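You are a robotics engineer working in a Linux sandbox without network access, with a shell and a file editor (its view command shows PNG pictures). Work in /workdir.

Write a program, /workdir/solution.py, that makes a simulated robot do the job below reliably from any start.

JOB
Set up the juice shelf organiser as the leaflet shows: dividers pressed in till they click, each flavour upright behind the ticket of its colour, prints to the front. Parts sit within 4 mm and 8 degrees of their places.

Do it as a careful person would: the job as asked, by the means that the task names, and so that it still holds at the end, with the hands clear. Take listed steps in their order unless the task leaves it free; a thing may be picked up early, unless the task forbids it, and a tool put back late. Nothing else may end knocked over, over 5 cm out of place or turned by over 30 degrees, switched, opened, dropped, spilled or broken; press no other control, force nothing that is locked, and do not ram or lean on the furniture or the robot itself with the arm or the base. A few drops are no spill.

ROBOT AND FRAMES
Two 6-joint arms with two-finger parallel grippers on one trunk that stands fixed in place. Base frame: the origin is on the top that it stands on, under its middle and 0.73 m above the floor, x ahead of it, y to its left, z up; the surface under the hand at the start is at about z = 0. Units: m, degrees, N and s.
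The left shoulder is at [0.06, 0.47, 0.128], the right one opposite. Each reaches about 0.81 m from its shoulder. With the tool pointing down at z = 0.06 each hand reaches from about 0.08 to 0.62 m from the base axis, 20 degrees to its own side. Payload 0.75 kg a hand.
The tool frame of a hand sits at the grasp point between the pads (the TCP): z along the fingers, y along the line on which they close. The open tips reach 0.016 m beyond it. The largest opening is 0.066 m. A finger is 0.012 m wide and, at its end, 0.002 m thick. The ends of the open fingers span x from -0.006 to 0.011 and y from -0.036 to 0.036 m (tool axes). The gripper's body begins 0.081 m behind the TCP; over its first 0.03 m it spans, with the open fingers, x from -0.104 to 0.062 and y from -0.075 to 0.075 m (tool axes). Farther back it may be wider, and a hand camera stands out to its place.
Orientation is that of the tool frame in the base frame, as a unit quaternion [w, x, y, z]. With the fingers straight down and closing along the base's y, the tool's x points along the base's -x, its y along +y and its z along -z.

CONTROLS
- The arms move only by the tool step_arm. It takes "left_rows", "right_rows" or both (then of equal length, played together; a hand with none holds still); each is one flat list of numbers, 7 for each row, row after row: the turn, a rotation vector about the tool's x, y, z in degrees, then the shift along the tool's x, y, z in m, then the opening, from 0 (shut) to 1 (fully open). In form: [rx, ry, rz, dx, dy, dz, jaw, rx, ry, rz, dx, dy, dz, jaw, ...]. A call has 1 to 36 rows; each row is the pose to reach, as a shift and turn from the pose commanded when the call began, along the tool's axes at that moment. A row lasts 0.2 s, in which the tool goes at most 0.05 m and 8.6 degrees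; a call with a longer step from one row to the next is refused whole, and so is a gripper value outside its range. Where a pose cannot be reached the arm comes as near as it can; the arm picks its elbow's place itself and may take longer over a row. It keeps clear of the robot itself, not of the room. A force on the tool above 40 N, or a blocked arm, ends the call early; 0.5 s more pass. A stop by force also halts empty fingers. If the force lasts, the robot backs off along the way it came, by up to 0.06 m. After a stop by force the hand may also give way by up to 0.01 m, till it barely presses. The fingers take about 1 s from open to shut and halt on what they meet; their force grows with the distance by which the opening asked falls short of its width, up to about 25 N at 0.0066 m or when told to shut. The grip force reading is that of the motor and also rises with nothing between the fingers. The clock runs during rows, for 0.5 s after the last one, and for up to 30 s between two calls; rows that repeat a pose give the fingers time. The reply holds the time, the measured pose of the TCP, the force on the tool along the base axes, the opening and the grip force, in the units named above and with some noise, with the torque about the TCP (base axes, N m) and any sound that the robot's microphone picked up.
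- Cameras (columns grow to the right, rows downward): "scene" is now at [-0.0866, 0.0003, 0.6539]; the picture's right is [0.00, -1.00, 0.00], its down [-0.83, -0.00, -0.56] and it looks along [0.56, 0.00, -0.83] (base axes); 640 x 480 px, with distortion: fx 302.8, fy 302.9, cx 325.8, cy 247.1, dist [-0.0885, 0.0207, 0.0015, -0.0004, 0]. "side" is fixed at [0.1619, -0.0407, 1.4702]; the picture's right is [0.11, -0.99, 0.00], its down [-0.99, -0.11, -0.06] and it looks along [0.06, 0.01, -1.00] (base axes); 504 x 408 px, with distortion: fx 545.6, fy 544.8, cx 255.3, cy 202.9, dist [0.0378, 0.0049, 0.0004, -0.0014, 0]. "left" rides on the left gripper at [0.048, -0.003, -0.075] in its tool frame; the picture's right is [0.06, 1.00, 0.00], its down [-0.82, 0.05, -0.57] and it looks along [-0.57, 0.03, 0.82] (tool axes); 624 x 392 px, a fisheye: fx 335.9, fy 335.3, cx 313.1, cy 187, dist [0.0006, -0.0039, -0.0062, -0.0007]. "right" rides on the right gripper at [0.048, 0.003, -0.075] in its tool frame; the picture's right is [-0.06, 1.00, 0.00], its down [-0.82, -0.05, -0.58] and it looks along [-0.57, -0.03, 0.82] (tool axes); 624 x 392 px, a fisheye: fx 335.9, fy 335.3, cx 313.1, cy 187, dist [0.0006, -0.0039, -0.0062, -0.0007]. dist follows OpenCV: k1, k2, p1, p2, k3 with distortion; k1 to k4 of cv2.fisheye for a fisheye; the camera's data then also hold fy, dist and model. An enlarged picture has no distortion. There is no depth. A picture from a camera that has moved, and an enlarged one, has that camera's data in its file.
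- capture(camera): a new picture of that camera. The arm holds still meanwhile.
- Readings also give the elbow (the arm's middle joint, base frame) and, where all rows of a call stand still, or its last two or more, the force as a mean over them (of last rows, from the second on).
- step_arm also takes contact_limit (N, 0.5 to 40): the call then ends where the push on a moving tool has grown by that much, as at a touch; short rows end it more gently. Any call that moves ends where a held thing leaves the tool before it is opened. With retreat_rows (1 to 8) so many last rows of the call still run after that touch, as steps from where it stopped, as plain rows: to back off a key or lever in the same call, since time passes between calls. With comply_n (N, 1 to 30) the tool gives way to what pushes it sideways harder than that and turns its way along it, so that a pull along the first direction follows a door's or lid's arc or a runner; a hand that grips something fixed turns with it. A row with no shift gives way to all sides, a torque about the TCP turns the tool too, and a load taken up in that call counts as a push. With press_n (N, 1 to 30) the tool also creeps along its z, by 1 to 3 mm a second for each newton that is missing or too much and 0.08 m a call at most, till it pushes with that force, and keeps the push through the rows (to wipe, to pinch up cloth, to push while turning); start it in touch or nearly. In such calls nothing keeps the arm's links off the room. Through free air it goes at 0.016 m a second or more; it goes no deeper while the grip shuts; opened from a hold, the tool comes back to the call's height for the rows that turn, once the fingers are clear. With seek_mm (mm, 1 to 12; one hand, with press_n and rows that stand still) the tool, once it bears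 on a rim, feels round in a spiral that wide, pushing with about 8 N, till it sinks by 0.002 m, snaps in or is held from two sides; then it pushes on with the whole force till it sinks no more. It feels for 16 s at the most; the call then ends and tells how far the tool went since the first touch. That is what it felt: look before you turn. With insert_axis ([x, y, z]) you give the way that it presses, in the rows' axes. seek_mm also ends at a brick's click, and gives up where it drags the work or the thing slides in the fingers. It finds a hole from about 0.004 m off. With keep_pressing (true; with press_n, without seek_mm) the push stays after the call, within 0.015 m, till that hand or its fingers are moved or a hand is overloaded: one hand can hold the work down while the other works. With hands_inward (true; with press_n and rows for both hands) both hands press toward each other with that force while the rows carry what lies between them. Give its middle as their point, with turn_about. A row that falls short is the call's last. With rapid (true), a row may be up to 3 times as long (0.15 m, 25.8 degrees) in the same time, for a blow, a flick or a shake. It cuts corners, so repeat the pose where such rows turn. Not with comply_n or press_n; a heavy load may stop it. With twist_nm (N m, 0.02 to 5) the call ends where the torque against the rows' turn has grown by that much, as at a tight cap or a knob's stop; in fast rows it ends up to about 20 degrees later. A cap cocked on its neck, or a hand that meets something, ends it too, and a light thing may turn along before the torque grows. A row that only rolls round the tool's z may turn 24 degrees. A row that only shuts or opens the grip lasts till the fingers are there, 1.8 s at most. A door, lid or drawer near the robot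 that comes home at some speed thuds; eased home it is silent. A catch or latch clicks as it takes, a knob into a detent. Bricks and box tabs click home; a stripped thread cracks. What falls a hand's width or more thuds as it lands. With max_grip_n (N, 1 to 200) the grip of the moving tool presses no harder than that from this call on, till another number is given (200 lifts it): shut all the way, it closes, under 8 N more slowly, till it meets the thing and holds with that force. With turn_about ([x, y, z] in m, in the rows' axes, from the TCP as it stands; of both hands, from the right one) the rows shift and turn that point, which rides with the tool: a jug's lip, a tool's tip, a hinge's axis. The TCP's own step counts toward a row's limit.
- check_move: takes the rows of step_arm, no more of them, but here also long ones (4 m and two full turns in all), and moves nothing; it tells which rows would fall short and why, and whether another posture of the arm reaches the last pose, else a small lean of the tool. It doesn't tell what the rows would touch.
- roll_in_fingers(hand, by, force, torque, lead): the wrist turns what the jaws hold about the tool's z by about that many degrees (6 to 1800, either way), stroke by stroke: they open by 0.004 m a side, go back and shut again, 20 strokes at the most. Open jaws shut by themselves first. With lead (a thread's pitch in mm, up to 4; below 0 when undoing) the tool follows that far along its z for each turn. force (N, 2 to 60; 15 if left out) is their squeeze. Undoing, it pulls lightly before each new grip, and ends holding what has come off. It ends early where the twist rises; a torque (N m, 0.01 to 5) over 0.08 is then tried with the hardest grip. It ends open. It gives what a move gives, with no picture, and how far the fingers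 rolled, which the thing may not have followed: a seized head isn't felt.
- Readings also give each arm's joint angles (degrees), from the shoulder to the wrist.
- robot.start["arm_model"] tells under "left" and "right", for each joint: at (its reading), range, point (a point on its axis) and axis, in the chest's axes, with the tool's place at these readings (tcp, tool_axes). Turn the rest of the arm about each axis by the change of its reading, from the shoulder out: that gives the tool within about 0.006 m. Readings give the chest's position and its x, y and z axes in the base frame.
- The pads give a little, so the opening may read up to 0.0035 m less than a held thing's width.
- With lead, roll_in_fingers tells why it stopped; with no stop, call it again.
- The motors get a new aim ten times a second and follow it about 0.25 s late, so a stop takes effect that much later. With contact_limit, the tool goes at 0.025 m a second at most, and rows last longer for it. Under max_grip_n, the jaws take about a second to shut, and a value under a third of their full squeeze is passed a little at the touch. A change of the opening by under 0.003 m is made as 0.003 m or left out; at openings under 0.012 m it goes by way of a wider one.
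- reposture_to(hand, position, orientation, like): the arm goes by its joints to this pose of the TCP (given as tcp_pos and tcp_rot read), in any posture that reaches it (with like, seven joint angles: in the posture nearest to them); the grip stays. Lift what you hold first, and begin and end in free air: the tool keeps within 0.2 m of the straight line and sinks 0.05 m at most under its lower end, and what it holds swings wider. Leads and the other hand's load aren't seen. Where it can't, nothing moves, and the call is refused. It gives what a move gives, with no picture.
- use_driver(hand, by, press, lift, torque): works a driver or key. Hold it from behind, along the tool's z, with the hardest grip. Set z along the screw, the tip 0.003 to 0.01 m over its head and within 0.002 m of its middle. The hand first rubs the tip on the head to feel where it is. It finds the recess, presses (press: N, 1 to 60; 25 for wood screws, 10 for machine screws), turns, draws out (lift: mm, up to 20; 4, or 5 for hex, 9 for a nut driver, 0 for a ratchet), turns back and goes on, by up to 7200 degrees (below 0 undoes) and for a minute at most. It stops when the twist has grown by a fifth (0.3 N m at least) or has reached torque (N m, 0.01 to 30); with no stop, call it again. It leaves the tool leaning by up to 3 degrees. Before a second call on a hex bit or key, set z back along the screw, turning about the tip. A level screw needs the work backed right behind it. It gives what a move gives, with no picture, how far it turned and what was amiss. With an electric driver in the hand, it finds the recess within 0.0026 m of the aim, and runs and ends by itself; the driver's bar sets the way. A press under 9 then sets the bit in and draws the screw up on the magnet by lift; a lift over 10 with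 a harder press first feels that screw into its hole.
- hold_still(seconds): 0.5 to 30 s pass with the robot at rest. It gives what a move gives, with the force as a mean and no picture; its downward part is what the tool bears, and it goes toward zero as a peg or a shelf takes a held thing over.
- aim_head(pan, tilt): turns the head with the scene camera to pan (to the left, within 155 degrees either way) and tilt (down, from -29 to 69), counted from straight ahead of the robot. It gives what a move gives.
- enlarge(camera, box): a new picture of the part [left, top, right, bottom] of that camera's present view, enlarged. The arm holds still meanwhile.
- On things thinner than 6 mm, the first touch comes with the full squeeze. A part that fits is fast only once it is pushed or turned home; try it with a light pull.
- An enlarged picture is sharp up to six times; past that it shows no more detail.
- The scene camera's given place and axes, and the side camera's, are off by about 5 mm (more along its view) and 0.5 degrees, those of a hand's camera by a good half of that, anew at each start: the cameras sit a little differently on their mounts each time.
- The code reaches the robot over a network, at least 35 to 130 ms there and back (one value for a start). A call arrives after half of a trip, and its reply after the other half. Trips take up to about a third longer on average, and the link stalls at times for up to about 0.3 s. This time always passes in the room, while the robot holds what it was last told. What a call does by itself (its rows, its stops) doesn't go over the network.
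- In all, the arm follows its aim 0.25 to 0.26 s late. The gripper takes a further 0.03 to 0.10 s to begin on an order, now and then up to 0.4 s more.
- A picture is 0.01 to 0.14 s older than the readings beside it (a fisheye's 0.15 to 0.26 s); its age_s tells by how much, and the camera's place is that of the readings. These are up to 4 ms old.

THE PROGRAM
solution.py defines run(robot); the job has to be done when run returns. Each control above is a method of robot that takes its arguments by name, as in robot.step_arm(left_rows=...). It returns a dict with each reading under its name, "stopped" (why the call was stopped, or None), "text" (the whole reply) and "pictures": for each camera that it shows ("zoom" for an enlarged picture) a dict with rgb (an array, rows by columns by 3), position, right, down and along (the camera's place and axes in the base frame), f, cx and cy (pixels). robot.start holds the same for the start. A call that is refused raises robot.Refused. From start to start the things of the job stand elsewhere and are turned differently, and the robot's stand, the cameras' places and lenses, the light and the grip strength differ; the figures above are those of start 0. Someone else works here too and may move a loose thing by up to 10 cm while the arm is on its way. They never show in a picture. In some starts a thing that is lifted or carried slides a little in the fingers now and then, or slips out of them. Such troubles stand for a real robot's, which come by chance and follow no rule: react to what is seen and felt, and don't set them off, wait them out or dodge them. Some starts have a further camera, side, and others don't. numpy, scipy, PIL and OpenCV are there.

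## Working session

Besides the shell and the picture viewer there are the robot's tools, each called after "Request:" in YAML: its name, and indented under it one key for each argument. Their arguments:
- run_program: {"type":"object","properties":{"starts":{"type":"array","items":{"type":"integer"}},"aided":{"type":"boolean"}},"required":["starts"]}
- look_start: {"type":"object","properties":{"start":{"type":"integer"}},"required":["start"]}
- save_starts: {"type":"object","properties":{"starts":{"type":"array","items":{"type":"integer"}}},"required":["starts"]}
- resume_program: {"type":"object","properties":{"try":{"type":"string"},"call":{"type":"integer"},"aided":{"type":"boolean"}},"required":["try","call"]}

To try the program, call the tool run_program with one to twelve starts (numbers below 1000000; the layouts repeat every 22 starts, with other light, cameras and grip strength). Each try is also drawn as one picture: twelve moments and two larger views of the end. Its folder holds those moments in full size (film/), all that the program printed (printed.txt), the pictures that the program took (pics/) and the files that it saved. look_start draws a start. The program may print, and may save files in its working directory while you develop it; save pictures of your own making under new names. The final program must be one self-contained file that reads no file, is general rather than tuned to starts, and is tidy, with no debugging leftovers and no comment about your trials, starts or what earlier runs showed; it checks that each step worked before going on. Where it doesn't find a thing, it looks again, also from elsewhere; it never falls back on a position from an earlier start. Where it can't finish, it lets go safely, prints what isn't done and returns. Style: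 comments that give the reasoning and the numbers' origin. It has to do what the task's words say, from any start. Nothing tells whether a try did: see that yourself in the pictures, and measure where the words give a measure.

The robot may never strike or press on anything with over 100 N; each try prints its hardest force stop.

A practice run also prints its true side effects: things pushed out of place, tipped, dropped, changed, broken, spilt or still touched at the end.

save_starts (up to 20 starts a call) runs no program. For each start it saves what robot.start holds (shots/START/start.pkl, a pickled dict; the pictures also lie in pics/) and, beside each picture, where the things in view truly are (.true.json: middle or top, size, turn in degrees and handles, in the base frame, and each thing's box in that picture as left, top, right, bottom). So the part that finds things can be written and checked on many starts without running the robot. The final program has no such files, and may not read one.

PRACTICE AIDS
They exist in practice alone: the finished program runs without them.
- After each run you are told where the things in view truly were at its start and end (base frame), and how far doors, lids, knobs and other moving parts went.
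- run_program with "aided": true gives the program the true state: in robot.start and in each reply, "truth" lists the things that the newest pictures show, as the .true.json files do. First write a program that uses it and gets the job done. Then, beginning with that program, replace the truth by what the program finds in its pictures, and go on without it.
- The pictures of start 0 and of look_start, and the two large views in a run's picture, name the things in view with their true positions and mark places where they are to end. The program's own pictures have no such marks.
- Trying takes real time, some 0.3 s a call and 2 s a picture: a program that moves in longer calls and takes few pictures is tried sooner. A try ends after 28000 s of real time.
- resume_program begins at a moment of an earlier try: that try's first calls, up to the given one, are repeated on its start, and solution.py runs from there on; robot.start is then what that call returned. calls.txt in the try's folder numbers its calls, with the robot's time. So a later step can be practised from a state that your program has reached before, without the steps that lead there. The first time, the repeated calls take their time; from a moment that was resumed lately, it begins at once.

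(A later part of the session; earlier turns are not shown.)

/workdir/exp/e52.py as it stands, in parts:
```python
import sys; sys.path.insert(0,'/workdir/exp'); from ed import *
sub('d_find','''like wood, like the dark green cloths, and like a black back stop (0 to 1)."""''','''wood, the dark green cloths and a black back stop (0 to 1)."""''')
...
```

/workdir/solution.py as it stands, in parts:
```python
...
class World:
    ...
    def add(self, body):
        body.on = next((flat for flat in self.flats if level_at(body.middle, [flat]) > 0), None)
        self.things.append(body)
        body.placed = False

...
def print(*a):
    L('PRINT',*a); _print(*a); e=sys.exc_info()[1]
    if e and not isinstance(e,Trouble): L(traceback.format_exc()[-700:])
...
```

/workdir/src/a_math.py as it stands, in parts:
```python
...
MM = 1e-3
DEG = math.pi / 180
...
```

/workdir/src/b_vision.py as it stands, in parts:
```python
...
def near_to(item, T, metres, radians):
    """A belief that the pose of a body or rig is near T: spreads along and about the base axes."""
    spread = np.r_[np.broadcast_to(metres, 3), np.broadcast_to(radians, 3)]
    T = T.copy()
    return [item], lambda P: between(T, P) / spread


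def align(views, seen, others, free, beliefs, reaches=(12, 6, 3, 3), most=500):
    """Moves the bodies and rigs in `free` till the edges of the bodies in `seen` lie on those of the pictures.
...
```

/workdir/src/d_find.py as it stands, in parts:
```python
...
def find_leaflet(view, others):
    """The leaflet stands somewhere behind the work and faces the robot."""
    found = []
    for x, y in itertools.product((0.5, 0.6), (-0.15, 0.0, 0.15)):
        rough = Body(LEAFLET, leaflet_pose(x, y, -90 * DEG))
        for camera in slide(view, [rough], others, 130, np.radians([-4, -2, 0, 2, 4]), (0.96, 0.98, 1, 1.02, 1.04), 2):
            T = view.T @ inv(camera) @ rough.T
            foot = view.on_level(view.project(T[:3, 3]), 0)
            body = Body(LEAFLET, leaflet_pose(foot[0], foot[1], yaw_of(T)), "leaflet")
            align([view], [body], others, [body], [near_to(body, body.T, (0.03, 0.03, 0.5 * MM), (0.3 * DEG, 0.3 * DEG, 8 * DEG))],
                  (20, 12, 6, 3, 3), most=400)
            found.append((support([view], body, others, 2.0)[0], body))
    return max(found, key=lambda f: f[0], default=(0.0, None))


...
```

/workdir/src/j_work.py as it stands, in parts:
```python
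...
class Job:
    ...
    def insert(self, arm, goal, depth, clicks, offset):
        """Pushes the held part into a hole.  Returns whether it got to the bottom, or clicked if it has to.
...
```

View /workdir/v/a.jpg

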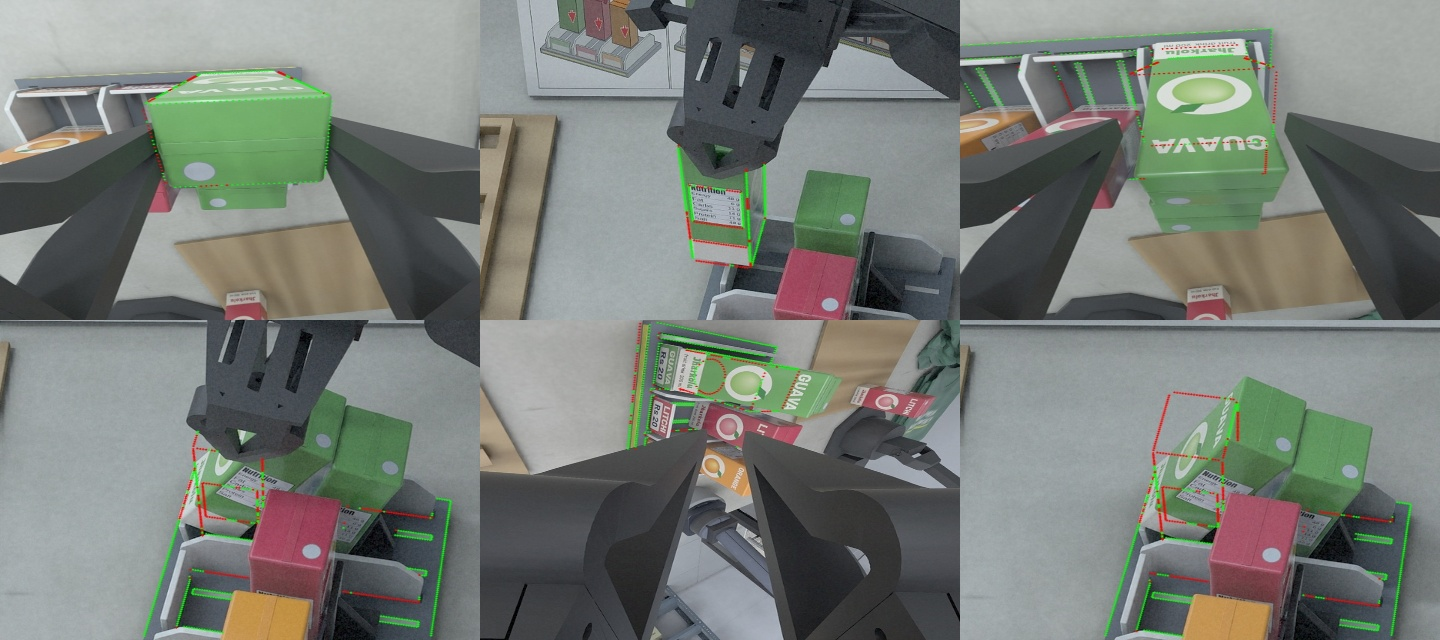

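```bash
cd /workdir && sed -n 1,140p src/i_plan.py
```

```text
# ------------------------------------------------------------------ grips

# The tool's pose in the thing's frame, the width between the pads, how much less good it is than the best,
# and whether the thing may be set into the deck with it.
Grip = collections.namedtuple("Grip", "tool width cost final")
# How a hand gets to a thing and away with it: its opening, how far it backs off empty, the shifts that lift the
# thing clear, and how tight all that is.
Access = collections.namedtuple("Access", "opening back lifts cost")
Move = collections.namedtuple("Move", "cost arm body grip goal access")

# Where each part can be pinched: the point (mm), the closing axis, the width (mm), the cost, and whether final.
# All but the first of a plate's are for when it has fallen; a ticket's two widths, 46 and 50, may then be mixed up.
PINCHES = {
    CARTON: [((0, 0, 99), EX, 46.5, 0, True), ((0, 0, 99), EY, 37, 0.3, False)] +
            [((0, 0, z), axis, width, cost, False) for z, cost in ((64, 0.3), (54, 0.5), (22, 0.5))
             for axis, width in ((EX, 46), (EY, 37))],
    STOP: [((0, -12, 62), EY, 4, 0, True), ((0, -12, 65), EY, 4, 0.1, True),
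           ((0, -12, 60), EX, 36, 0.4, True), ((0, -3, 25), EX, 6, 0.5, True)] +
          [((x, -12, 62), EY, 4, 0.2, True) for x in (-8, 8)] +
          [((0, y, z), EX, 36, 0.7, True) for y in (-13.5, -10.2) for z in (60, 42)] +
          [((0, 0, 5), EX, 16, 1.0, False), ((0, 4, 13), EX, 36, 1.0, False), ((0, 0, 5), EY, 22, 1.0, False)],
    DIVIDER: [((0, 0, 35), EX, 4, 0, True)] +
             [((0, y, 26), axis, width, 0.5, False) for y in (-44, 44) for axis, width in ((EX, 4), (EZ, 52))],
    TICKET: [((0, 0, 32), EY, 4, 0, True)] + [((x, 0, z), EY, 4, 0.3, False) for x, z in ((0, 14), (-12, 23), (12, 23))] +
            [((0, 0, 23), axis, 48.5, 0.5, False) for axis in (EX, EZ)],
}
# A carton of 0.2 kg needs 2 N or so; a hard grip would dent it.
SQUEEZE = collections.defaultdict(lambda: 200, {CARTON: 9})
# A plate's edges are aimed at with the very tips, which keeps these 2 mm off the top if it lies flat.
SHORT_OF_EDGES = 3 * MM


def by_edges(shape, width):
    return shape in PLATES and width > 10 * MM


def from_above(tool):
    """Whether a tool on an upright thing leans little enough to set that into the deck."""
    return tool[2, 2] < -math.cos(52 * DEG)


@functools.lru_cache(maxsize=None)
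def grips(shape):
    """Each pinch from all round its closing axis, as far as the fingers and the palm stay clear of the thing.
    It is less good if they wouldn't when 2.5 mm too low."""
    found, thing = [], Pieces([Body(shape, np.eye(4))])
    for point, axis, width, cost, final in PINCHES[shape]:
        first = -EZ if axis[2] == 0 else -EX
        for y, angle in itertools.product((axis, -axis), np.radians(np.arange(0, 360, 10))):
            z = rot(axis * angle) @ first
            R = np.array([np.cross(y, z), y, z]).T
            tool = pose(R, np.array(point) * MM - R @ PADS - z * SHORT_OF_EDGES * by_edges(shape, width * MM))
            if min(thing.gap(hand_bodies(tool, (width + more) * MM)) for more in (2, 8)) > 0:
                tight = thing.gap(hand_bodies(shift(z=-2.5 * MM) @ tool, (width + 2) * MM)) < 0
                found.append(Grip(tool, width * MM, cost + 0.3 * tight, final and from_above(tool)))
    return found


def stance_costs(arm, shape, poses, tools):
    """How awkward it is for an arm to have a thing at some poses with the tool at some poses on it, whatever is
    around; infinite where it can't be.  The two arrays are broadcast against each other."""
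    tools = poses @ tools
    lean = np.arccos(np.clip(-tools[..., 2, 2], -1, 1))
    spare = np.minimum(arm.spare(tools), arm.spare(shift(z=0.035) @ tools))
    # Pads hardly resist a swing, so a carton has to hang under them or be held at its middle.
    lever = np.linalg.norm((tools @ np.r_[PADS, 1] - poses @ np.r_[shape.middle, 1])[..., :2], axis=-1)
    possible = (lean < 72 * DEG) & (spare > 0) & ((lever < 11 * MM) | (shape is not CARTON))
    short = (shape is CARTON) * (arm.spare(shift(z=TALLEST) @ tools) < 0)  # it can't be lifted over another one
    return np.where(possible, lean_cost(lean) + 0.6 * np.maximum(0, 1 - spare / (15 * DEG)) + 0.35 * short, math.inf)


@functools.lru_cache(maxsize=None)
def airy_poses(shape):
    """Poses in all attitudes midway between the arms, in the head's view and well over the cartons."""
    return np.array([pose(R, place - R @ shape.middle) for R in turns_about_z(all_round(50), 20)
                     for place in np.array([(0.24, 0, 0.23), (0.32, 0, 0.23)])])


def lean_cost(lean):
    return 0.6 * (lean / (45 * DEG)) ** 2


def access(space, body, grip, T, plays, reserve=0.0):
    """The Access to a thing at T, or None.  The fingers open by the best of the `plays` on each side.
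    The arm has to have `reserve` metres of its reach left."""
    arm, tool, own = space.arm, T @ grip.tool, Pieces([body.at(T)])
    q, openings = arm.joints(tool), [min(FULL_OPENING, grip.width + 2 * play * MM) for play in plays]
    if q is None or space.gap(q, grip.width) < 0.2 * MM or space.arm_gap(q, openings[0]) < 4 * MM:
        return None

    def reached(pose_):
        there = arm.joints(shift(*reserve * unit((pose_ - arm.shoulder)[:3, 3])) @ pose_)
        return there is not None and np.abs(there - q).max() < 60 * DEG and space.arm_gap(there, openings[0]) > 4 * MM

    # A thing that has swung in the pads may seem to run into the fingers.
    grace = 2 * MM - min(0, own.gap(hand_bodies(tool, openings[-1])))
    room = [min(space.hand_gap(tool, w), (w - grip.width) / 2, own.gap(hand_bodies(tool, w)) + grace) for w in openings]
    opening, gap = next((w, r) for w, r in zip(openings, room) if r > max(room) - 0.4 * MM)
    if gap < 0.2 * MM:
        return None
    for back in np.array([15, 30, 45, 60, 80, 100, 125]) * MM:
        there = tool @ shift(z=-back)
        free = min(space.hand_gap(there, opening), own.gap(hand_bodies(there, opening)) + grace)
        if free < min(gap, 2 * MM) - MM or not reached(there):
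            return None
        if back > 0.04 and free > 11 * MM:
            break
    else:
        return None

    def gaps(offset):
        moved = shift(*offset)
        return space.things.each_gap(hand_bodies(moved @ tool, grip.width) + [body.at(moved @ T)])

    # Nothing may come nearer to the thing than it is to begin with, or than 2 mm, give or take 1 mm.
    floor = np.minimum(gaps(0 * EZ), 2 * MM) - MM
    sideways = [rot(EZ * (yaw_of(T) + k * math.pi / 2)) @ EX * 0.02 for k in range(4)]
    for up in np.array([14, 27, 40, 54, 75, 100, 135])[:, None] * MM * EZ:
        if (gaps(up) < floor).any() or not reached(shift(*up) @ tool):
            return None
        for lifts in [[up]] + [[up, up + step] for step in sideways] if up[2] > 0.02 else ():
            if gaps(lifts[-1]).min() > 11.5 * MM and (len(lifts) == 1 or (gaps(sum(lifts) / 2) >= floor).all() and
                                                      reached(shift(*lifts[-1]) @ tool)):
                return Access(opening, back, lifts, 0.25 * max(0, 5 - gap / MM))
    return None


# ------------------------------------------------------------------ choosing moves

TAKING, LEAVING = (9, 6, 4, 2.5), (4, 2.5)  # mm of play on each side of a thing


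class Planner:
    def __init__(self, world):
        self.world = world
        self.failures = collections.Counter()  # makes the next try a different one
        self.used_spots = collections.defaultdict(list)  # if a thing has to be set aside again, that spot was no good

    def toll(self, body, grip, way):
        """The cost of getting to a thing.  A cloth gives way to the hand, but may then get between the fingers."""
```

```bash
cd /workdir && awk '$1+0>=527 && $1+0<=544' runs/041_start99/calls.txt | cut -c1-260; grep -h "in_hand.*carton" runs/04[1]*/log.txt runs/03[789]*/log.txt | grep "views 2" | sed 's/.*open [0-9.]* //' | awk '{print $2,$3}' | tr -d ']' | awk '{printf "%.0f/%.0f ", $1,$2}'
```

```text
527 1188.7 s enlarge
528 1192.2 s step_arm
529 1194.3 s step_arm
530 1196.2 s step_arm
531 1198.2 s step_arm
532 1200.2 s step_arm
533 1202.4 s step_arm
534 1204.5 s step_arm
535 1206.7 s step_arm
536 1208.9 s step_arm
537 1210.8 s step_arm
538 1212.8 s step_arm
539 1214.7 s step_arm
540 1217.3 s step_arm
541 1219.2 s step_arm
542 1219.3 s enlarge
543 1221.0 s step_arm
544 1223.5 s step_arm
-24/128 -22/125 -19/131 -62/126 -61/131 -58/134 -22/134 -20/128 -20/132 -58/114 -60/128 -62/125 -20/130 -18/132 -20/131 -62/126 -60/131 -61/133 -22/122 -17/133 -20/134 -63/132 -41/123 -63/132 -61/130 -22/134 -22/130 -22/130 -61/124 -62/127 -64/131 -20/129 -18/130 -18/131 -60/134 -59/134 -60/134 -20/132 -19/128 -20/134 -21/126 -66/128 -61/133 -63/133 -21/127 -19/126 -19/123 -60/125 -60/129 -61/130 -62/126 -23/135 -20/131 -24/128 -64/129 -61/131 -63/122 -20/131 -17/132 -16/128 -19/130 -20/134 -20/132 -60/129 -61/126 -60/125 -60/134 -22/132 -16/123 -18/133 -59/132 -62/133 -60/131 -23/124 -22/129 -16/135 -22/132 -63/130 -62/124 -62/128 -21/127 -23/133 -19/130 -60/131 -63/135 -62/134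 -20/136 -20/130 -20/130 -59/129 -58/129 -58/119 -22/130 -21/136 -16/132 -63/131 -58/130 -63/126 
```

```bash
cd /workdir && grep -h "lower .* carton True.* 16.0\] lean" runs/04*/log.txt runs/03[1-9]*/log.txt | sed 's/.*lean [0-9]* \[//' | awk '{printf "%.0f\n",$3}' | sort -n | uniq -c | tr '\n' ';'; echo; grep -n "def edge_to" -A22 src/f_arm.py; grep -n "def settle" -A22 src/f_arm.py; grep -n "def go" -A22 src/f_arm.py
```

```text
      1 -8;      1 -6;     14 -2;     35 -1;     34 -0;     29 0;     35 1;      5 2;      1 5;
257:    def edge_to(self, T):
258-        """A straight move in among things.  Friction hides a touch from the force reading, so it goes by stages and
259-        ends if the tool stays behind when told twice.  The arm gives 1 mm to 1.4 N, so that builds up 30 N at most."""
260-        start, d = self.T, between(self.T, T)
261-        count = 1 + int(np.linalg.norm(d[:3]) / 0.014)
262-        for k in range(count):
263-            stage = nudge(start, d * (k + 1) / count)
264-            for _ in range(2):
265-                self.go(stage, speed=0.04)
266-                if between(self.T, stage)[:3] @ unit(d[:3]) < 6 * MM:
267-                    break
268-            else:
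269-                raise Trouble(f"the {self.hand} hand has met something")
270-
271-    def settle(self, T, within=MM):
272-        """Corrects the tool's place till the readings put it at T; height counts half.  Each move scatters by
273-        about 0.6 mm, so there is no use in asking for less."""
274-        for _ in range(4):
275-            d, q = between(self.T, T), self.joints(T)
276-            if q is None or np.linalg.norm(d[:3] * [1, 1, 0.5]) < within and np.linalg.norm(d[3:]) < 0.5 * DEG:
277-                break
278-            self.follow([q], speed=0.05)
279-
271:    def settle(self, T, within=MM):
272-        """Corrects the tool's place till the readings put it at T; height counts half.  Each move scatters by
273-        about 0.6 mm, so there is no use in asking for less."""
274-        for _ in range(4):
275-            d, q = between(self.T, T), self.joints(T)
276-            if q is None or np.linalg.norm(d[:3] * [1, 1, 0.5]) < within and np.linalg.norm(d[3:]) < 0.5 * DEG:
277-                break
278-            self.follow([q], speed=0.05)
279-
280-    def fingers(self, opening, newtons=200):
281-        self.jaw = float(np.clip(opening / FULL_OPENING, 0, 1))
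282-        self.play([self.aim] * 2, max_grip_n=newtons)
283-
284-    # -- its camera
285-
286-    def picture(self, point=None, radius=0.0):
287-        """An enlarged picture around a point, or of the widest square.  Its rig is the tool, as the model has it."""
288-        height, width = self.fisheye["rgb"].shape[:2]
289-        middle, half = np.array([width, height]) / 2, height / 2
290-        if point is not None:
291-            c = apply(inv(self.T @ self.camera_error @ self.fisheye_mount), point)
292-            # In a fisheye, the distance from the middle of the picture is the angle from its axis.
293-            middle = (unit(c[:2]) * math.atan2(math.hypot(*c[:2]), c[2]) * self.fisheye["f"] +
250:    def go(self, *poses, **options):
251-        """Straight moves from pose to pose."""
252-        legs = [self.line(T, start) for start, T in zip((self.T,) + poses, poses)]
253-        if not all(legs):
254-            raise Trouble(f"the {self.hand} arm can't reach")
255-        self.follow(*legs, **options)
256-
257-    def edge_to(self, T):
258-        """A straight move in among things.  Friction hides a touch from the force reading, so it goes by stages and
259-        ends if the tool stays behind when told twice.  The arm gives 1 mm to 1.4 N, so that builds up 30 N at most."""
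260-        start, d = self.T, between(self.T, T)
261-        count = 1 + int(np.linalg.norm(d[:3]) / 0.014)
262-        for k in range(count):
263-            stage = nudge(start, d * (k + 1) / count)
264-            for _ in range(2):
265-                self.go(stage, speed=0.04)
266-                if between(self.T, stage)[:3] @ unit(d[:3]) < 6 * MM:
267-                    break
268-            else:
269-                raise Trouble(f"the {self.hand} hand has met something")
270-
271-    def settle(self, T, within=MM):
272-        """Corrects the tool's place till the readings put it at T; height counts half.  Each move scatters by
```

```bash
cd /workdir && grep "lower .* carton True.* 16.0\] lean" runs/04*/log.txt runs/03[1-9]*/log.txt | awk '{s=$0; sub(/.*lean [0-9]* \[/,"",s); split(s,a," "); if (a[3]<-4 || a[3]>3) print $0}' | cut -c1-220; grep "check .*carton False" runs/04*/log.txt runs/03[1-9]*/log.txt | cut -c1-170
```

```text
runs/041_start99/log.txt:542 1219  lower guava carton True [298.3 18.7 16.0] lean 9 [-0.1 2.7 -7.5 0.8 -0.0 -0.2] [-65.9 -40.5 68.4] 
runs/037_start48/log.txt:431 956  lower guava carton True [273.8 41.9 16.0] lean 9 [0.1 0.6 -6.0 0.5 -0.3 -0.1] [-65.3 -41.7 70.0] TRUE [-65.5 -42.3 76.0] yaw 1 tilt 1
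runs/039_start50/log.txt:455 1050  lower orange carton True [296.0 50.4 16.0] lean 11 [-0.7 -0.2 4.9 0.4 -0.0 0.1] [64.8 0.1 80.9] TRUE [66.4 -1.1 81.0] yaw 0 tilt 1
runs/041_start99/log.txt:550 1238  check front guava carton False 0.8 mm 0.8 deg [-66.5 -41.6 76.0] 
runs/031_start39/log.txt:360 828  check back litchi carton False 3.4 mm 0.4 deg [-0.6 1.9 75.1] TRUE [-1.1 1.9 76.0] yaw 0 tilt 0
runs/031_start40/log.txt:663 1428  check front orange carton False 3.0 mm 0.7 deg [66.8 -43.7 76.1] TRUE [66.4 -44.0 76.0] yaw -1 tilt 0
runs/031_start40/log.txt:699 1500  check front orange carton False 3.5 mm 1.0 deg [66.1 -44.5 76.0] TRUE [66.3 -45.0 76.0] yaw 1 tilt 0
runs/031_start40/log.txt:734 1570  check front orange carton False 3.8 mm 0.7 deg [69.5 -41.3 76.1] TRUE [69.6 -42.2 76.0] yaw 0 tilt 0
runs/031_start41/log.txt:364 827  check back guava carton False 3.5 mm 0.7 deg [-65.7 2.5 75.5] TRUE [-65.7 2.6 76.0] yaw 0 tilt 0
runs/034_start43/log.txt:375 882  check back litchi carton False 3.2 mm 0.5 deg [1.5 1.3 75.0] TRUE [1.1 0.9 76.0] yaw 1 tilt 0
runs/034_start44/log.txt:527 1176  check front litchi carton False 3.0 mm 1.1 deg [-0.6 -43.9 75.8] TRUE [-1.3 -43.4 76.0] yaw 1 tilt 0
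runs/037_start51/log.txt:489 1063  check back orange carton False 3.3 mm 1.5 deg [66.3 -4.1 75.5] TRUE [65.5 -5.4 76.0] yaw 1 tilt 0
runs/038_start56/log.txt:623 1390  check front litchi carton False 4.0 mm 0.6 deg [0.6 -37.4 75.3] TRUE [0.0 -37.0 76.0] yaw 0 tilt 0
```

```bash
cd /workdir && grep -n "for z, rich in" -B4 -A3 src/*.py; awk 'length>126 {print FILENAME": "FNR": "length}' src/*.py; sed -n 1,40p src/a_math.py
```

```text
src/c_parts.py-84-                fewest=12)
src/c_parts.py-85-TICKET = Shape([block(-25, 25, -2, 2, 0, 46, 0.5)], fewest=12)
src/c_parts.py-86-# Points on a ticket's front, and how much of its colour each has: none in the price's panel, half among the name's letters.
src/c_parts.py-87-TICKET_PRINT = np.array([(x * MM, -2 * MM, z * MM, rich) for x in range(-18, 19, 3)
src/c_parts.py:88:                         for z, rich in ((4, 1), (7, 1), (10, 1), (16, 0), (21, 0), (26, 0), (30.5, 1), (36, 0.5), (39, 0.5))])
src/c_parts.py-89-PLATES = (DIVIDER, TICKET)
src/c_parts.py-90-STOCKED = tray_shape([Solid(part.solids[0].core + np.array([x, y, 8]) * MM, 0.5 * MM)
src/c_parts.py-91-                      for part, xs, y in ((DIVIDER, RACK_SLOTS, 65), (TICKET, BAR_SLOTS, -105)) for x in xs])
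src/c_parts.py: 88: 127
src/d_find.py: 122: 127
src/d_find.py: 182: 131
src/d_find.py: 469: 127
src/d_find.py: 588: 127
src/h_world.py: 248: 128
src/h_world.py: 407: 127
src/h_world.py: 410: 127
src/i_plan.py: 252: 127
src/i_plan.py: 253: 128
"""Sets up the juice shelf organiser in the leaflet's order: dividers, back stops, tickets, then the cartons.

There is no depth, and the arms' readings are some degrees off, while the slots leave a millimetre or two.  So each
thing has a model whose edges are fitted to enlarged pictures, and the deck is the measure for everything else:
 - The head finds the things, and reads the lanes' colours off the leaflet.
 - Each hand takes pictures of the deck from several sides, which tell where it truly is for given readings.
 - The deck is slid to where both arms reach all of it.  What lies badly, or in the way, is stood up elsewhere first.
 - For each part the hand looks at it, grips it, sees how it sits in the fingers, puts it in by feel and looks again.
 - After any mishap, and at the end, the head looks over the whole table, and what is amiss is done anew.
"""
import collections
import contextlib
import copy
import functools
import itertools
import math
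import re

import cv2
import numpy as np
from scipy.optimize import least_squares
from scipy.sparse.csgraph import dijkstra
from scipy.spatial import ConvexHull
from scipy.spatial.transform import Rotation

# ------------------------------------------------------------------ poses
# A pose is a 4 x 4 matrix.  Lengths are metres and angles radians, unless a name says otherwise.

MM = 1e-3
DEG = math.pi / 180
EX, EY, EZ = np.eye(3)


def unit(v):
    v = np.asarray(v, float)
    return v / np.maximum(np.linalg.norm(v, axis=-1, keepdims=True), 1e-12)


def rot(vector):
    return cv2.Rodrigues(np.asarray(vector, float))[0]
```

```bash
cd /workdir && sed -n 176,184p src/d_find.py && python3 - <<'E'
import sys; sys.path.insert(0,'/workdir/exp'); from ed import *
sub('d_find','''            align([view], [body], others, [body], [near_to(body, body.T, (0.03, 0.03, 0.5 * MM), (0.3 * DEG, 0.3 * DEG, 8 * DEG))],''',
'''            upright = near_to(body, body.T, (0.03, 0.03, 0.5 * MM), (0.3 * DEG, 0.3 * DEG, 8 * DEG))
            align([view], [body], others, [body], [upright],''')
E
sed -n 180,186p src/d_find.py
```

```text
    for x, y in itertools.product((0.5, 0.6), (-0.15, 0.0, 0.15)):
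        rough = Body(LEAFLET, leaflet_pose(x, y, -90 * DEG))
        for camera in slide(view, [rough], others, 130, np.radians([-4, -2, 0, 2, 4]), (0.96, 0.98, 1, 1.02, 1.04), 2):
            T = view.T @ inv(camera) @ rough.T
            foot = view.on_level(view.project(T[:3, 3]), 0)
            body = Body(LEAFLET, leaflet_pose(foot[0], foot[1], yaw_of(T)), "leaflet")
            align([view], [body], others, [body], [near_to(body, body.T, (0.03, 0.03, 0.5 * MM), (0.3 * DEG, 0.3 * DEG, 8 * DEG))],
                  (20, 12, 6, 3, 3), most=400)
            found.append((support([view], body, others, 2.0)[0], body))
            foot = view.on_level(view.project(T[:3, 3]), 0)
            body = Body(LEAFLET, leaflet_pose(foot[0], foot[1], yaw_of(T)), "leaflet")
            upright = near_to(body, body.T, (0.03, 0.03, 0.5 * MM), (0.3 * DEG, 0.3 * DEG, 8 * DEG))
            align([view], [body], others, [body], [upright],
                  (20, 12, 6, 3, 3), most=400)
            found.append((support([view], body, others, 2.0)[0], body))
    return max(found, key=lambda f: f[0], default=(0.0, None))
```

```bash
cd /workdir && python3 - <<'E'
import sys; sys.path.insert(0,'/workdir/exp'); from ed import *
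sub('d_find','''[upright],
                  (20, 12, 6, 3, 3), most=400)''','''[upright], (20, 12, 6, 3, 3), most=400)''')
E
cat src/*.py > solution.py && cp -r src src_bak_042 && ./py -c "compile(open('solution.py').read(),'s','exec')" && python3 exp/unused.py | head -1 && grep -n -i -e "open(" -e "truth" -e "dbg" -e "pickle" solution.py; cat > chk <<'E'
#!/usr/bin/env python3
# ./chk : paste of "truly, at the end" lines on stdin -> errors in the deck's frame
import re,sys,math
for line in sys.stdin:
    it=[(n.strip(),[float(x)*1000 for x in p.split(',')],float(y)) for n,p,y in re.findall(r'([a-z ]+) middle \[(.*?)\], turned (\S+) degrees',line)]
    if not it: continue
    d=[i for i in it if i[0].endswith('lane deck')][0]; c,s=math.cos(math.radians(d[2])),math.sin(math.radians(d[2])); out=[]; lanes={}
    for n,p,y in it:
        x0,y0=p[0]-d[1][0],p[1]-d[1][1]; x,yy=c*x0+s*y0,-s*x0+c*y0; a=(y-d[2]+180)%360-180
        if 'carton' in n: g=(round(x/66)*66,-1 if yy>-21 else -41,76)
        elif 'ticket' in n: g=(round(x/66)*66,-66,27)
        elif 'stop' in n: g=(round(x/66)*66,36,42)
        elif 'divider' in n: g=(round((x-33)/66)*66+33,0,30); a=(a+90)%180-90
        else: continue
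        if 'carton' in n or 'ticket' in n: lanes.setdefault(g[0],set()).add(n.split()[0])
        out.append((math.dist((x,yy,p[2]),g),abs(a),n))
    print(len(out),'worst %.1f mm (%s)'%(max(out)[0],max(out)[2]),'%.0f deg'%max(o[1] for o in out),sorted(lanes.items()))
E
chmod +x chk
```

```text
unused [('run', 3100)]
```

Request:
run_program:
  starts: [110,111,112,113]

```text
start 110: the program ran to its end; ended at 1267 s after 580 calls; force stops 0; side effects: none; picture: runs/042_start110/film.png
truly, at the start (base frame, m): lane deck middle [0.378, 0.015, 0.008], turned 37.0 degrees; back stop middle [0.321, 0.454, 0.044], turned 106.0 degrees; back stop middle [0.451, 0.158, 0.014], turned 35.0 degrees; back stop middle [0.32, 0.297, 0.045], turned 70.0 degrees; guava shelf ticket middle [0.266, 0.273, 0.031], turned -90.0 degrees; litchi shelf ticket middle [0.265, 0.423, 0.031], turned -90.0 degrees; orange shelf ticket middle [0.265, 0.348, 0.031], turned -90.0 degrees; guava drink carton middle [0.114, -0.2, 0.06], turned -117.0 degrees; litchi drink carton middle [0.279, -0.282, 0.068], turned -147.0 degrees; orange drink carton middle [0.262, -0.361, 0.068], turned 76.0 degrees; guava drink carton middle [0.374, -0.386, 0.068], turned 38.0 degrees; litchi drink carton middle [0.493, -0.357, 0.068], turned 26.0 degrees; orange drink carton middle [0.444, -0.262, 0.068], turned -56.0 degrees; lane divider middle [0.435, 0.454, 0.034], turned -90.0 degrees; lane divider middle [0.435, 0.418, 0.034], turned -90.0 degrees; lane divider middle [0.435, 0.382, 0.034], turned -90.0 degrees
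truly, at the end (base frame, m): lane deck middle [0.233, 0.006, 0.008], turned 168.0 degrees; back stop middle [0.226, -0.029, 0.042], turned 168.0 degrees; back stop middle [0.161, -0.014, 0.042], turned 167.0 degrees; back stop middle [0.29, -0.043, 0.042], turned 167.0 degrees; guava shelf ticket middle [0.312, 0.056, 0.027], turned 167.0 degrees; litchi shelf ticket middle [0.248, 0.07, 0.027], turned 168.0 degrees; orange shelf ticket middle [0.183, 0.085, 0.027], turned 168.0 degrees; guava drink carton middle [0.306, 0.032, 0.076], turned 167.0 degrees; litchi drink carton middle [0.234, 0.007, 0.076], turned 167.0 degrees; orange drink carton middle [0.17, 0.021, 0.076], turned 167.0 degrees; guava drink carton middle [0.297, -0.008, 0.076], turned 168.0 degrees; litchi drink carton middle [0.241, 0.047, 0.076], turned 168.0 degrees; orange drink carton middle [0.178, 0.06, 0.076], turned 168.0 degrees; lane divider middle [0.137, 0.027, 0.03], turned 167.0 degrees; lane divider middle [0.201, 0.013, 0.03], turned 167.0 degrees; lane divider middle [0.266, -0.001, 0.03], turned 167.0 degrees
The organiser is set up.

start 111: the program ran to its end; ended at 1901 s after 891 calls; force stops 0; side effects: none; picture: runs/042_start111/film.png
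truly, at the start (base frame, m): lane deck middle [0.32, 0.041, 0.008], turned -61.0 degrees; back stop middle [0.471, 0.161, 0.014], turned 8.0 degrees; back stop middle [0.344, 0.498, 0.036], turned 119.0 degrees; back stop middle [0.327, 0.419, 0.044], turned 66.0 degrees; guava shelf ticket middle [0.266, 0.272, 0.031], turned -88.0 degrees; litchi shelf ticket middle [0.261, 0.422, 0.031], turned -88.0 degrees; orange shelf ticket middle [0.263, 0.347, 0.031], turned -88.0 degrees; guava drink carton middle [0.14, -0.096, 0.024], turned -26.0 degrees; litchi drink carton middle [0.31, -0.376, 0.068], turned -68.0 degrees; orange drink carton middle [0.135, -0.342, 0.024], turned -16.0 degrees; guava drink carton middle [0.42, -0.4, 0.068], turned 52.0 degrees; litchi drink carton middle [0.501, -0.381, 0.068], turned -35.0 degrees; orange drink carton middle [0.361, -0.221, 0.068], turned -91.0 degrees; lane divider middle [0.43, 0.457, 0.034], turned -88.0 degrees; lane divider middle [0.431, 0.421, 0.034], turned -88.0 degrees; lane divider middle [0.432, 0.385, 0.034], turned -88.0 degrees
truly, at the end (base frame, m): lane deck middle [0.242, 0.03, 0.008], turned -171.0 degrees; back stop middle [0.182, -0.015, 0.042], turned -171.0 degrees; back stop middle [0.313, 0.005, 0.042], turned -170.0 degrees; back stop middle [0.248, -0.005, 0.042], turned -171.0 degrees; guava shelf ticket middle [0.297, 0.105, 0.027], turned -171.0 degrees; litchi shelf ticket middle [0.232, 0.097, 0.027], turned -171.0 degrees; orange shelf ticket middle [0.167, 0.087, 0.027], turned -171.0 degrees; guava drink carton middle [0.301, 0.08, 0.076], turned -172.0 degrees; litchi drink carton middle [0.242, 0.029, 0.076], turned -171.0 degrees; orange drink carton middle [0.169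, 0.062, 0.076], turned -172.0 degrees; guava drink carton middle [0.306, 0.041, 0.076], turned -171.0 degrees; litchi drink carton middle [0.234, 0.072, 0.076], turned -171.0 degrees; orange drink carton middle [0.176, 0.019, 0.076], turned -171.0 degrees; lane divider middle [0.144, 0.015, 0.03], turned -171.0 degrees; lane divider middle [0.21, 0.025, 0.03], turned -171.0 degrees; lane divider middle [0.275, 0.035, 0.03], turned -171.0 degrees
Looking again: the right hand has met something
Looking again: the orange carton doesn't come to rest over its place
The organiser is set up.

start 112: the program ran to its end; ended at 1175 s after 562 calls; force stops 0; side effects: none; picture: runs/042_start112/film.png
truly, at the start (base frame, m): lane deck middle [0.335, 0.042, 0.008], turned 19.0 degrees; back stop middle [0.488, 0.285, 0.044], turned 135.0 degrees; back stop middle [0.399, 0.307, 0.044], turned 125.0 degrees; back stop middle [0.319, 0.422, 0.044], turned 91.0 degrees; guava shelf ticket middle [0.244, 0.3, 0.031], turned -99.0 degrees; litchi shelf ticket middle [0.268, 0.448, 0.031], turned -99.0 degrees; orange shelf ticket middle [0.256, 0.374, 0.031], turned -99.0 degrees; guava drink carton middle [0.158, -0.165, 0.06], turned -119.0 degrees; litchi drink carton middle [0.231, -0.343, 0.068], turned -162.0 degrees; orange drink carton middle [0.311, -0.214, 0.068], turned -91.0 degrees; guava drink carton middle [0.391, -0.156, 0.068], turned -59.0 degrees; litchi drink carton middle [0.496, -0.381, 0.068], turned -20.0 degrees; orange drink carton middle [0.477, -0.254, 0.068], turned -66.0 degrees; lane divider middle [0.44, 0.451, 0.034], turned -99.0 degrees; lane divider middle [0.435, 0.416, 0.034], turned -99.0 degrees; lane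 divider middle [0.429, 0.38, 0.034], turned -99.0 degrees
truly, at the end (base frame, m): lane deck middle [0.221, 0.041, 0.008], turned 6.0 degrees; back stop middle [0.283, 0.082, 0.042], turned 6.0 degrees; back stop middle [0.217, 0.076, 0.042], turned 6.0 degrees; back stop middle [0.151, 0.069, 0.042], turned 6.0 degrees; guava shelf ticket middle [0.162, -0.031, 0.027], turned 6.0 degrees; litchi shelf ticket middle [0.228, -0.026, 0.027], turned 6.0 degrees; orange shelf ticket middle [0.293, -0.018, 0.027], turned 6.0 degrees; guava drink carton middle [0.16, -0.007, 0.076], turned 6.0 degrees; litchi drink carton middle [0.221, 0.04, 0.076], turned 5.0 degrees; orange drink carton middle [0.287, 0.046, 0.076], turned 5.0 degrees; guava drink carton middle [0.157, 0.035, 0.076], turned 5.0 degrees; litchi drink carton middle [0.226, -0.001, 0.076], turned 6.0 degrees; orange drink carton middle [0.292, 0.005, 0.076], turned 6.0 degrees; lane divider middle [0.254, 0.044, 0.03], turned -174.0 degrees; lane divider middle [0.188, 0.038, 0.03], turned -174.0 degrees; lane divider middle [0.122, 0.031, 0.03], turned -174.0 degrees
The organiser is set up.

start 113: the program ran to its end; ended at 1371 s after 633 calls; force stops 0; side effects: none; picture: runs/042_start113/film.png
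truly, at the start (base frame, m): lane deck middle [0.308, -0.088, 0.008], turned 3.0 degrees; back stop middle [0.544, 0.274, 0.018], turned -144.0 degrees; back stop middle [0.408, 0.136, 0.044], turned 179.0 degrees; back stop middle [0.335, 0.207, 0.044], turned -139.0 degrees; guava shelf ticket middle [0.247, 0.155, 0.031], turned -76.0 degrees; litchi shelf ticket middle [0.211, 0.3, 0.031], turned -76.0 degrees; orange shelf ticket middle [0.229, 0.227, 0.031], turned -76.0 degrees; guava drink carton middle [0.278, -0.353, 0.068], turned -28.0 degrees; litchi drink carton middle [0.121, -0.281, 0.06], turned -34.0 degrees; orange drink carton middle [0.321, -0.411, 0.027], turned 168.0 degrees; guava drink carton middle [0.37, -0.305, 0.068], turned 20.0 degrees; litchi drink carton middle [0.449, -0.411, 0.068], turned 151.0 degrees; orange drink carton middle [0.495, -0.278, 0.068], turned -81.0 degrees; lane divider middle [0.369, 0.37, 0.034], turned -76.0 degrees; lane divider middle [0.378, 0.335, 0.034], turned -76.0 degrees; lane divider middle [0.386, 0.3, 0.034], turned -76.0 degrees
truly, at the end (base frame, m): lane deck middle [0.224, -0.011, 0.008], turned 175.0 degrees; back stop middle [0.155, -0.041, 0.042], turned 175.0 degrees; back stop middle [0.287, -0.052, 0.042], turned 174.0 degrees; back stop middle [0.221, -0.046, 0.042], turned 176.0 degrees; guava shelf ticket middle [0.295, 0.049, 0.027], turned 175.0 degrees; litchi shelf ticket middle [0.23, 0.056, 0.027], turned 175.0 degrees; orange shelf ticket middle [0.164, 0.06, 0.027], turned 175.0 degrees; guava drink carton middle [0.295, 0.025, 0.076], turned 174.0 degrees; litchi drink carton middle [0.226, 0.031, 0.076], turned 175.0 degrees; orange drink carton middle [0.163,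 0.035, 0.076], turned 174.0 degrees; guava drink carton middle [0.291, -0.015, 0.076], turned 175.0 degrees; litchi drink carton middle [0.226, -0.009, 0.076], turned 175.0 degrees; orange drink carton middle [0.159, -0.007, 0.076], turned 175.0 degrees; lane divider middle [0.125, -0.003, 0.03], turned -5.0 degrees; lane divider middle [0.191, -0.009, 0.03], turned -5.0 degrees; lane divider middle [0.257, -0.014, 0.03], turned 175.0 degrees
The organiser is set up.
```

```bash
cd /workdir && cat > ck <<'E'
#!/usr/bin/env python3
# lines: start deck_x deck_y yaw, then x y yaw of the six cartons (mm) -> error of each in the deck's frame
import sys,math
for line in sys.stdin:
    v=[float(x) for x in line.split()]
    if not v: continue
    c,s=math.cos(math.radians(v[3])),math.sin(math.radians(v[3])); out=[]
    for i in range(4,len(v),3):
        x0,y0=v[i]-v[1],v[i+1]-v[2]; x,y=c*x0+s*y0,-s*x0+c*y0; g=(round(x/66)*66,-1 if y>-21 else -41)
        out.append('%d/%d:%.1fmm,%.0fd'%(*g,math.dist((x,y),g),abs((v[i+2]-v[3]+180)%360-180)))
    print(int(v[0]),*out)
E
chmod +x ck; ./ck <<'E'
110 233 6 167.5 306 32 167 234 7 167 170 21 167 297 -8 168 241 47 168 178 60 168
111 242 30 -171 301 80 -172 242 29 -171 169 62 -172 306 41 -171 234 72 -171 176 19 -171
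112 221 41 6 160 -7 6 221 40 5 287 46 5 157 35 5 226 -1 6 292 5 6
113 224 -11 175 295 25 174 226 31 175 163 35 174 291 -15 175 226 -9 175 159 -7 175
E
ls runs/042_start110 runs/042_start110/film; ls runs/042_start110/pics | tail -4
```

```text
110 -66/-41:0.4mm,0d 0/-1:0.8mm,0d 66/-1:1.2mm,0d -66/-1:1.0mm,0d 0/-41:1.3mm,0d 66/-41:0.6mm,0d
111 -66/-41:0.9mm,1d 0/-1:2.0mm,0d 66/-41:2.3mm,1d -66/-1:1.1mm,0d 0/-41:2.2mm,0d 66/-1:1.8mm,0d
112 -66/-41:0.5mm,0d 0/-1:0.1mm,1d 66/-1:0.9mm,1d -66/-1:2.4mm,1d 0/-41:1.4mm,0d 66/-41:2.4mm,0d
113 -66/-41:1.9mm,1d 0/-41:2.0mm,0d 66/-41:1.3mm,1d -66/-1:1.4mm,0d 0/-1:2.2mm,0d 66/-1:2.8mm,0d
runs/042_start110:
calls.txt
film
film.png
pics
printed.txt
solution.py

runs/042_start110/film:
00_0s.png
01_59s.png
02_102s.png
03_150s.png
04_219s.png
05_311s.png
06_395s.png
07_563s.png
08_779s.png
09_965s.png
10_1134s.png
11_1267s.png
633_zoom.json
633_zoom.png
634_zoom.json
634_zoom.png
```

```bash
cd /workdir && cat > ends <<'E'
#!/bin/sh
# ./ends RUNPREFIX : the last moment of each try, cropped round the deck, in v/ends.jpg
cd /workdir; ./py - "$1" <<'P'
import cv2,glob,sys,numpy as np
ims=[]
for d in sorted(glob.glob('runs/%s_*'%sys.argv[1])):
    im=cv2.imread(sorted(glob.glob(d+'/film/*.png'))[-1]); h,w=im.shape[:2]
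    im=cv2.resize(im[int(.36*h):int(.78*h),int(.36*w):int(.66*w)],(345,360),interpolation=cv2.INTER_CUBIC)
    cv2.putText(im,d.split('start')[1],(4,18),0,.6,(0,255,255),2); ims.append(im)
cv2.imwrite('v/ends.jpg',np.hstack(ims))
P
E
chmod +x ends; ./ends 042
```

```text
(no output)
```

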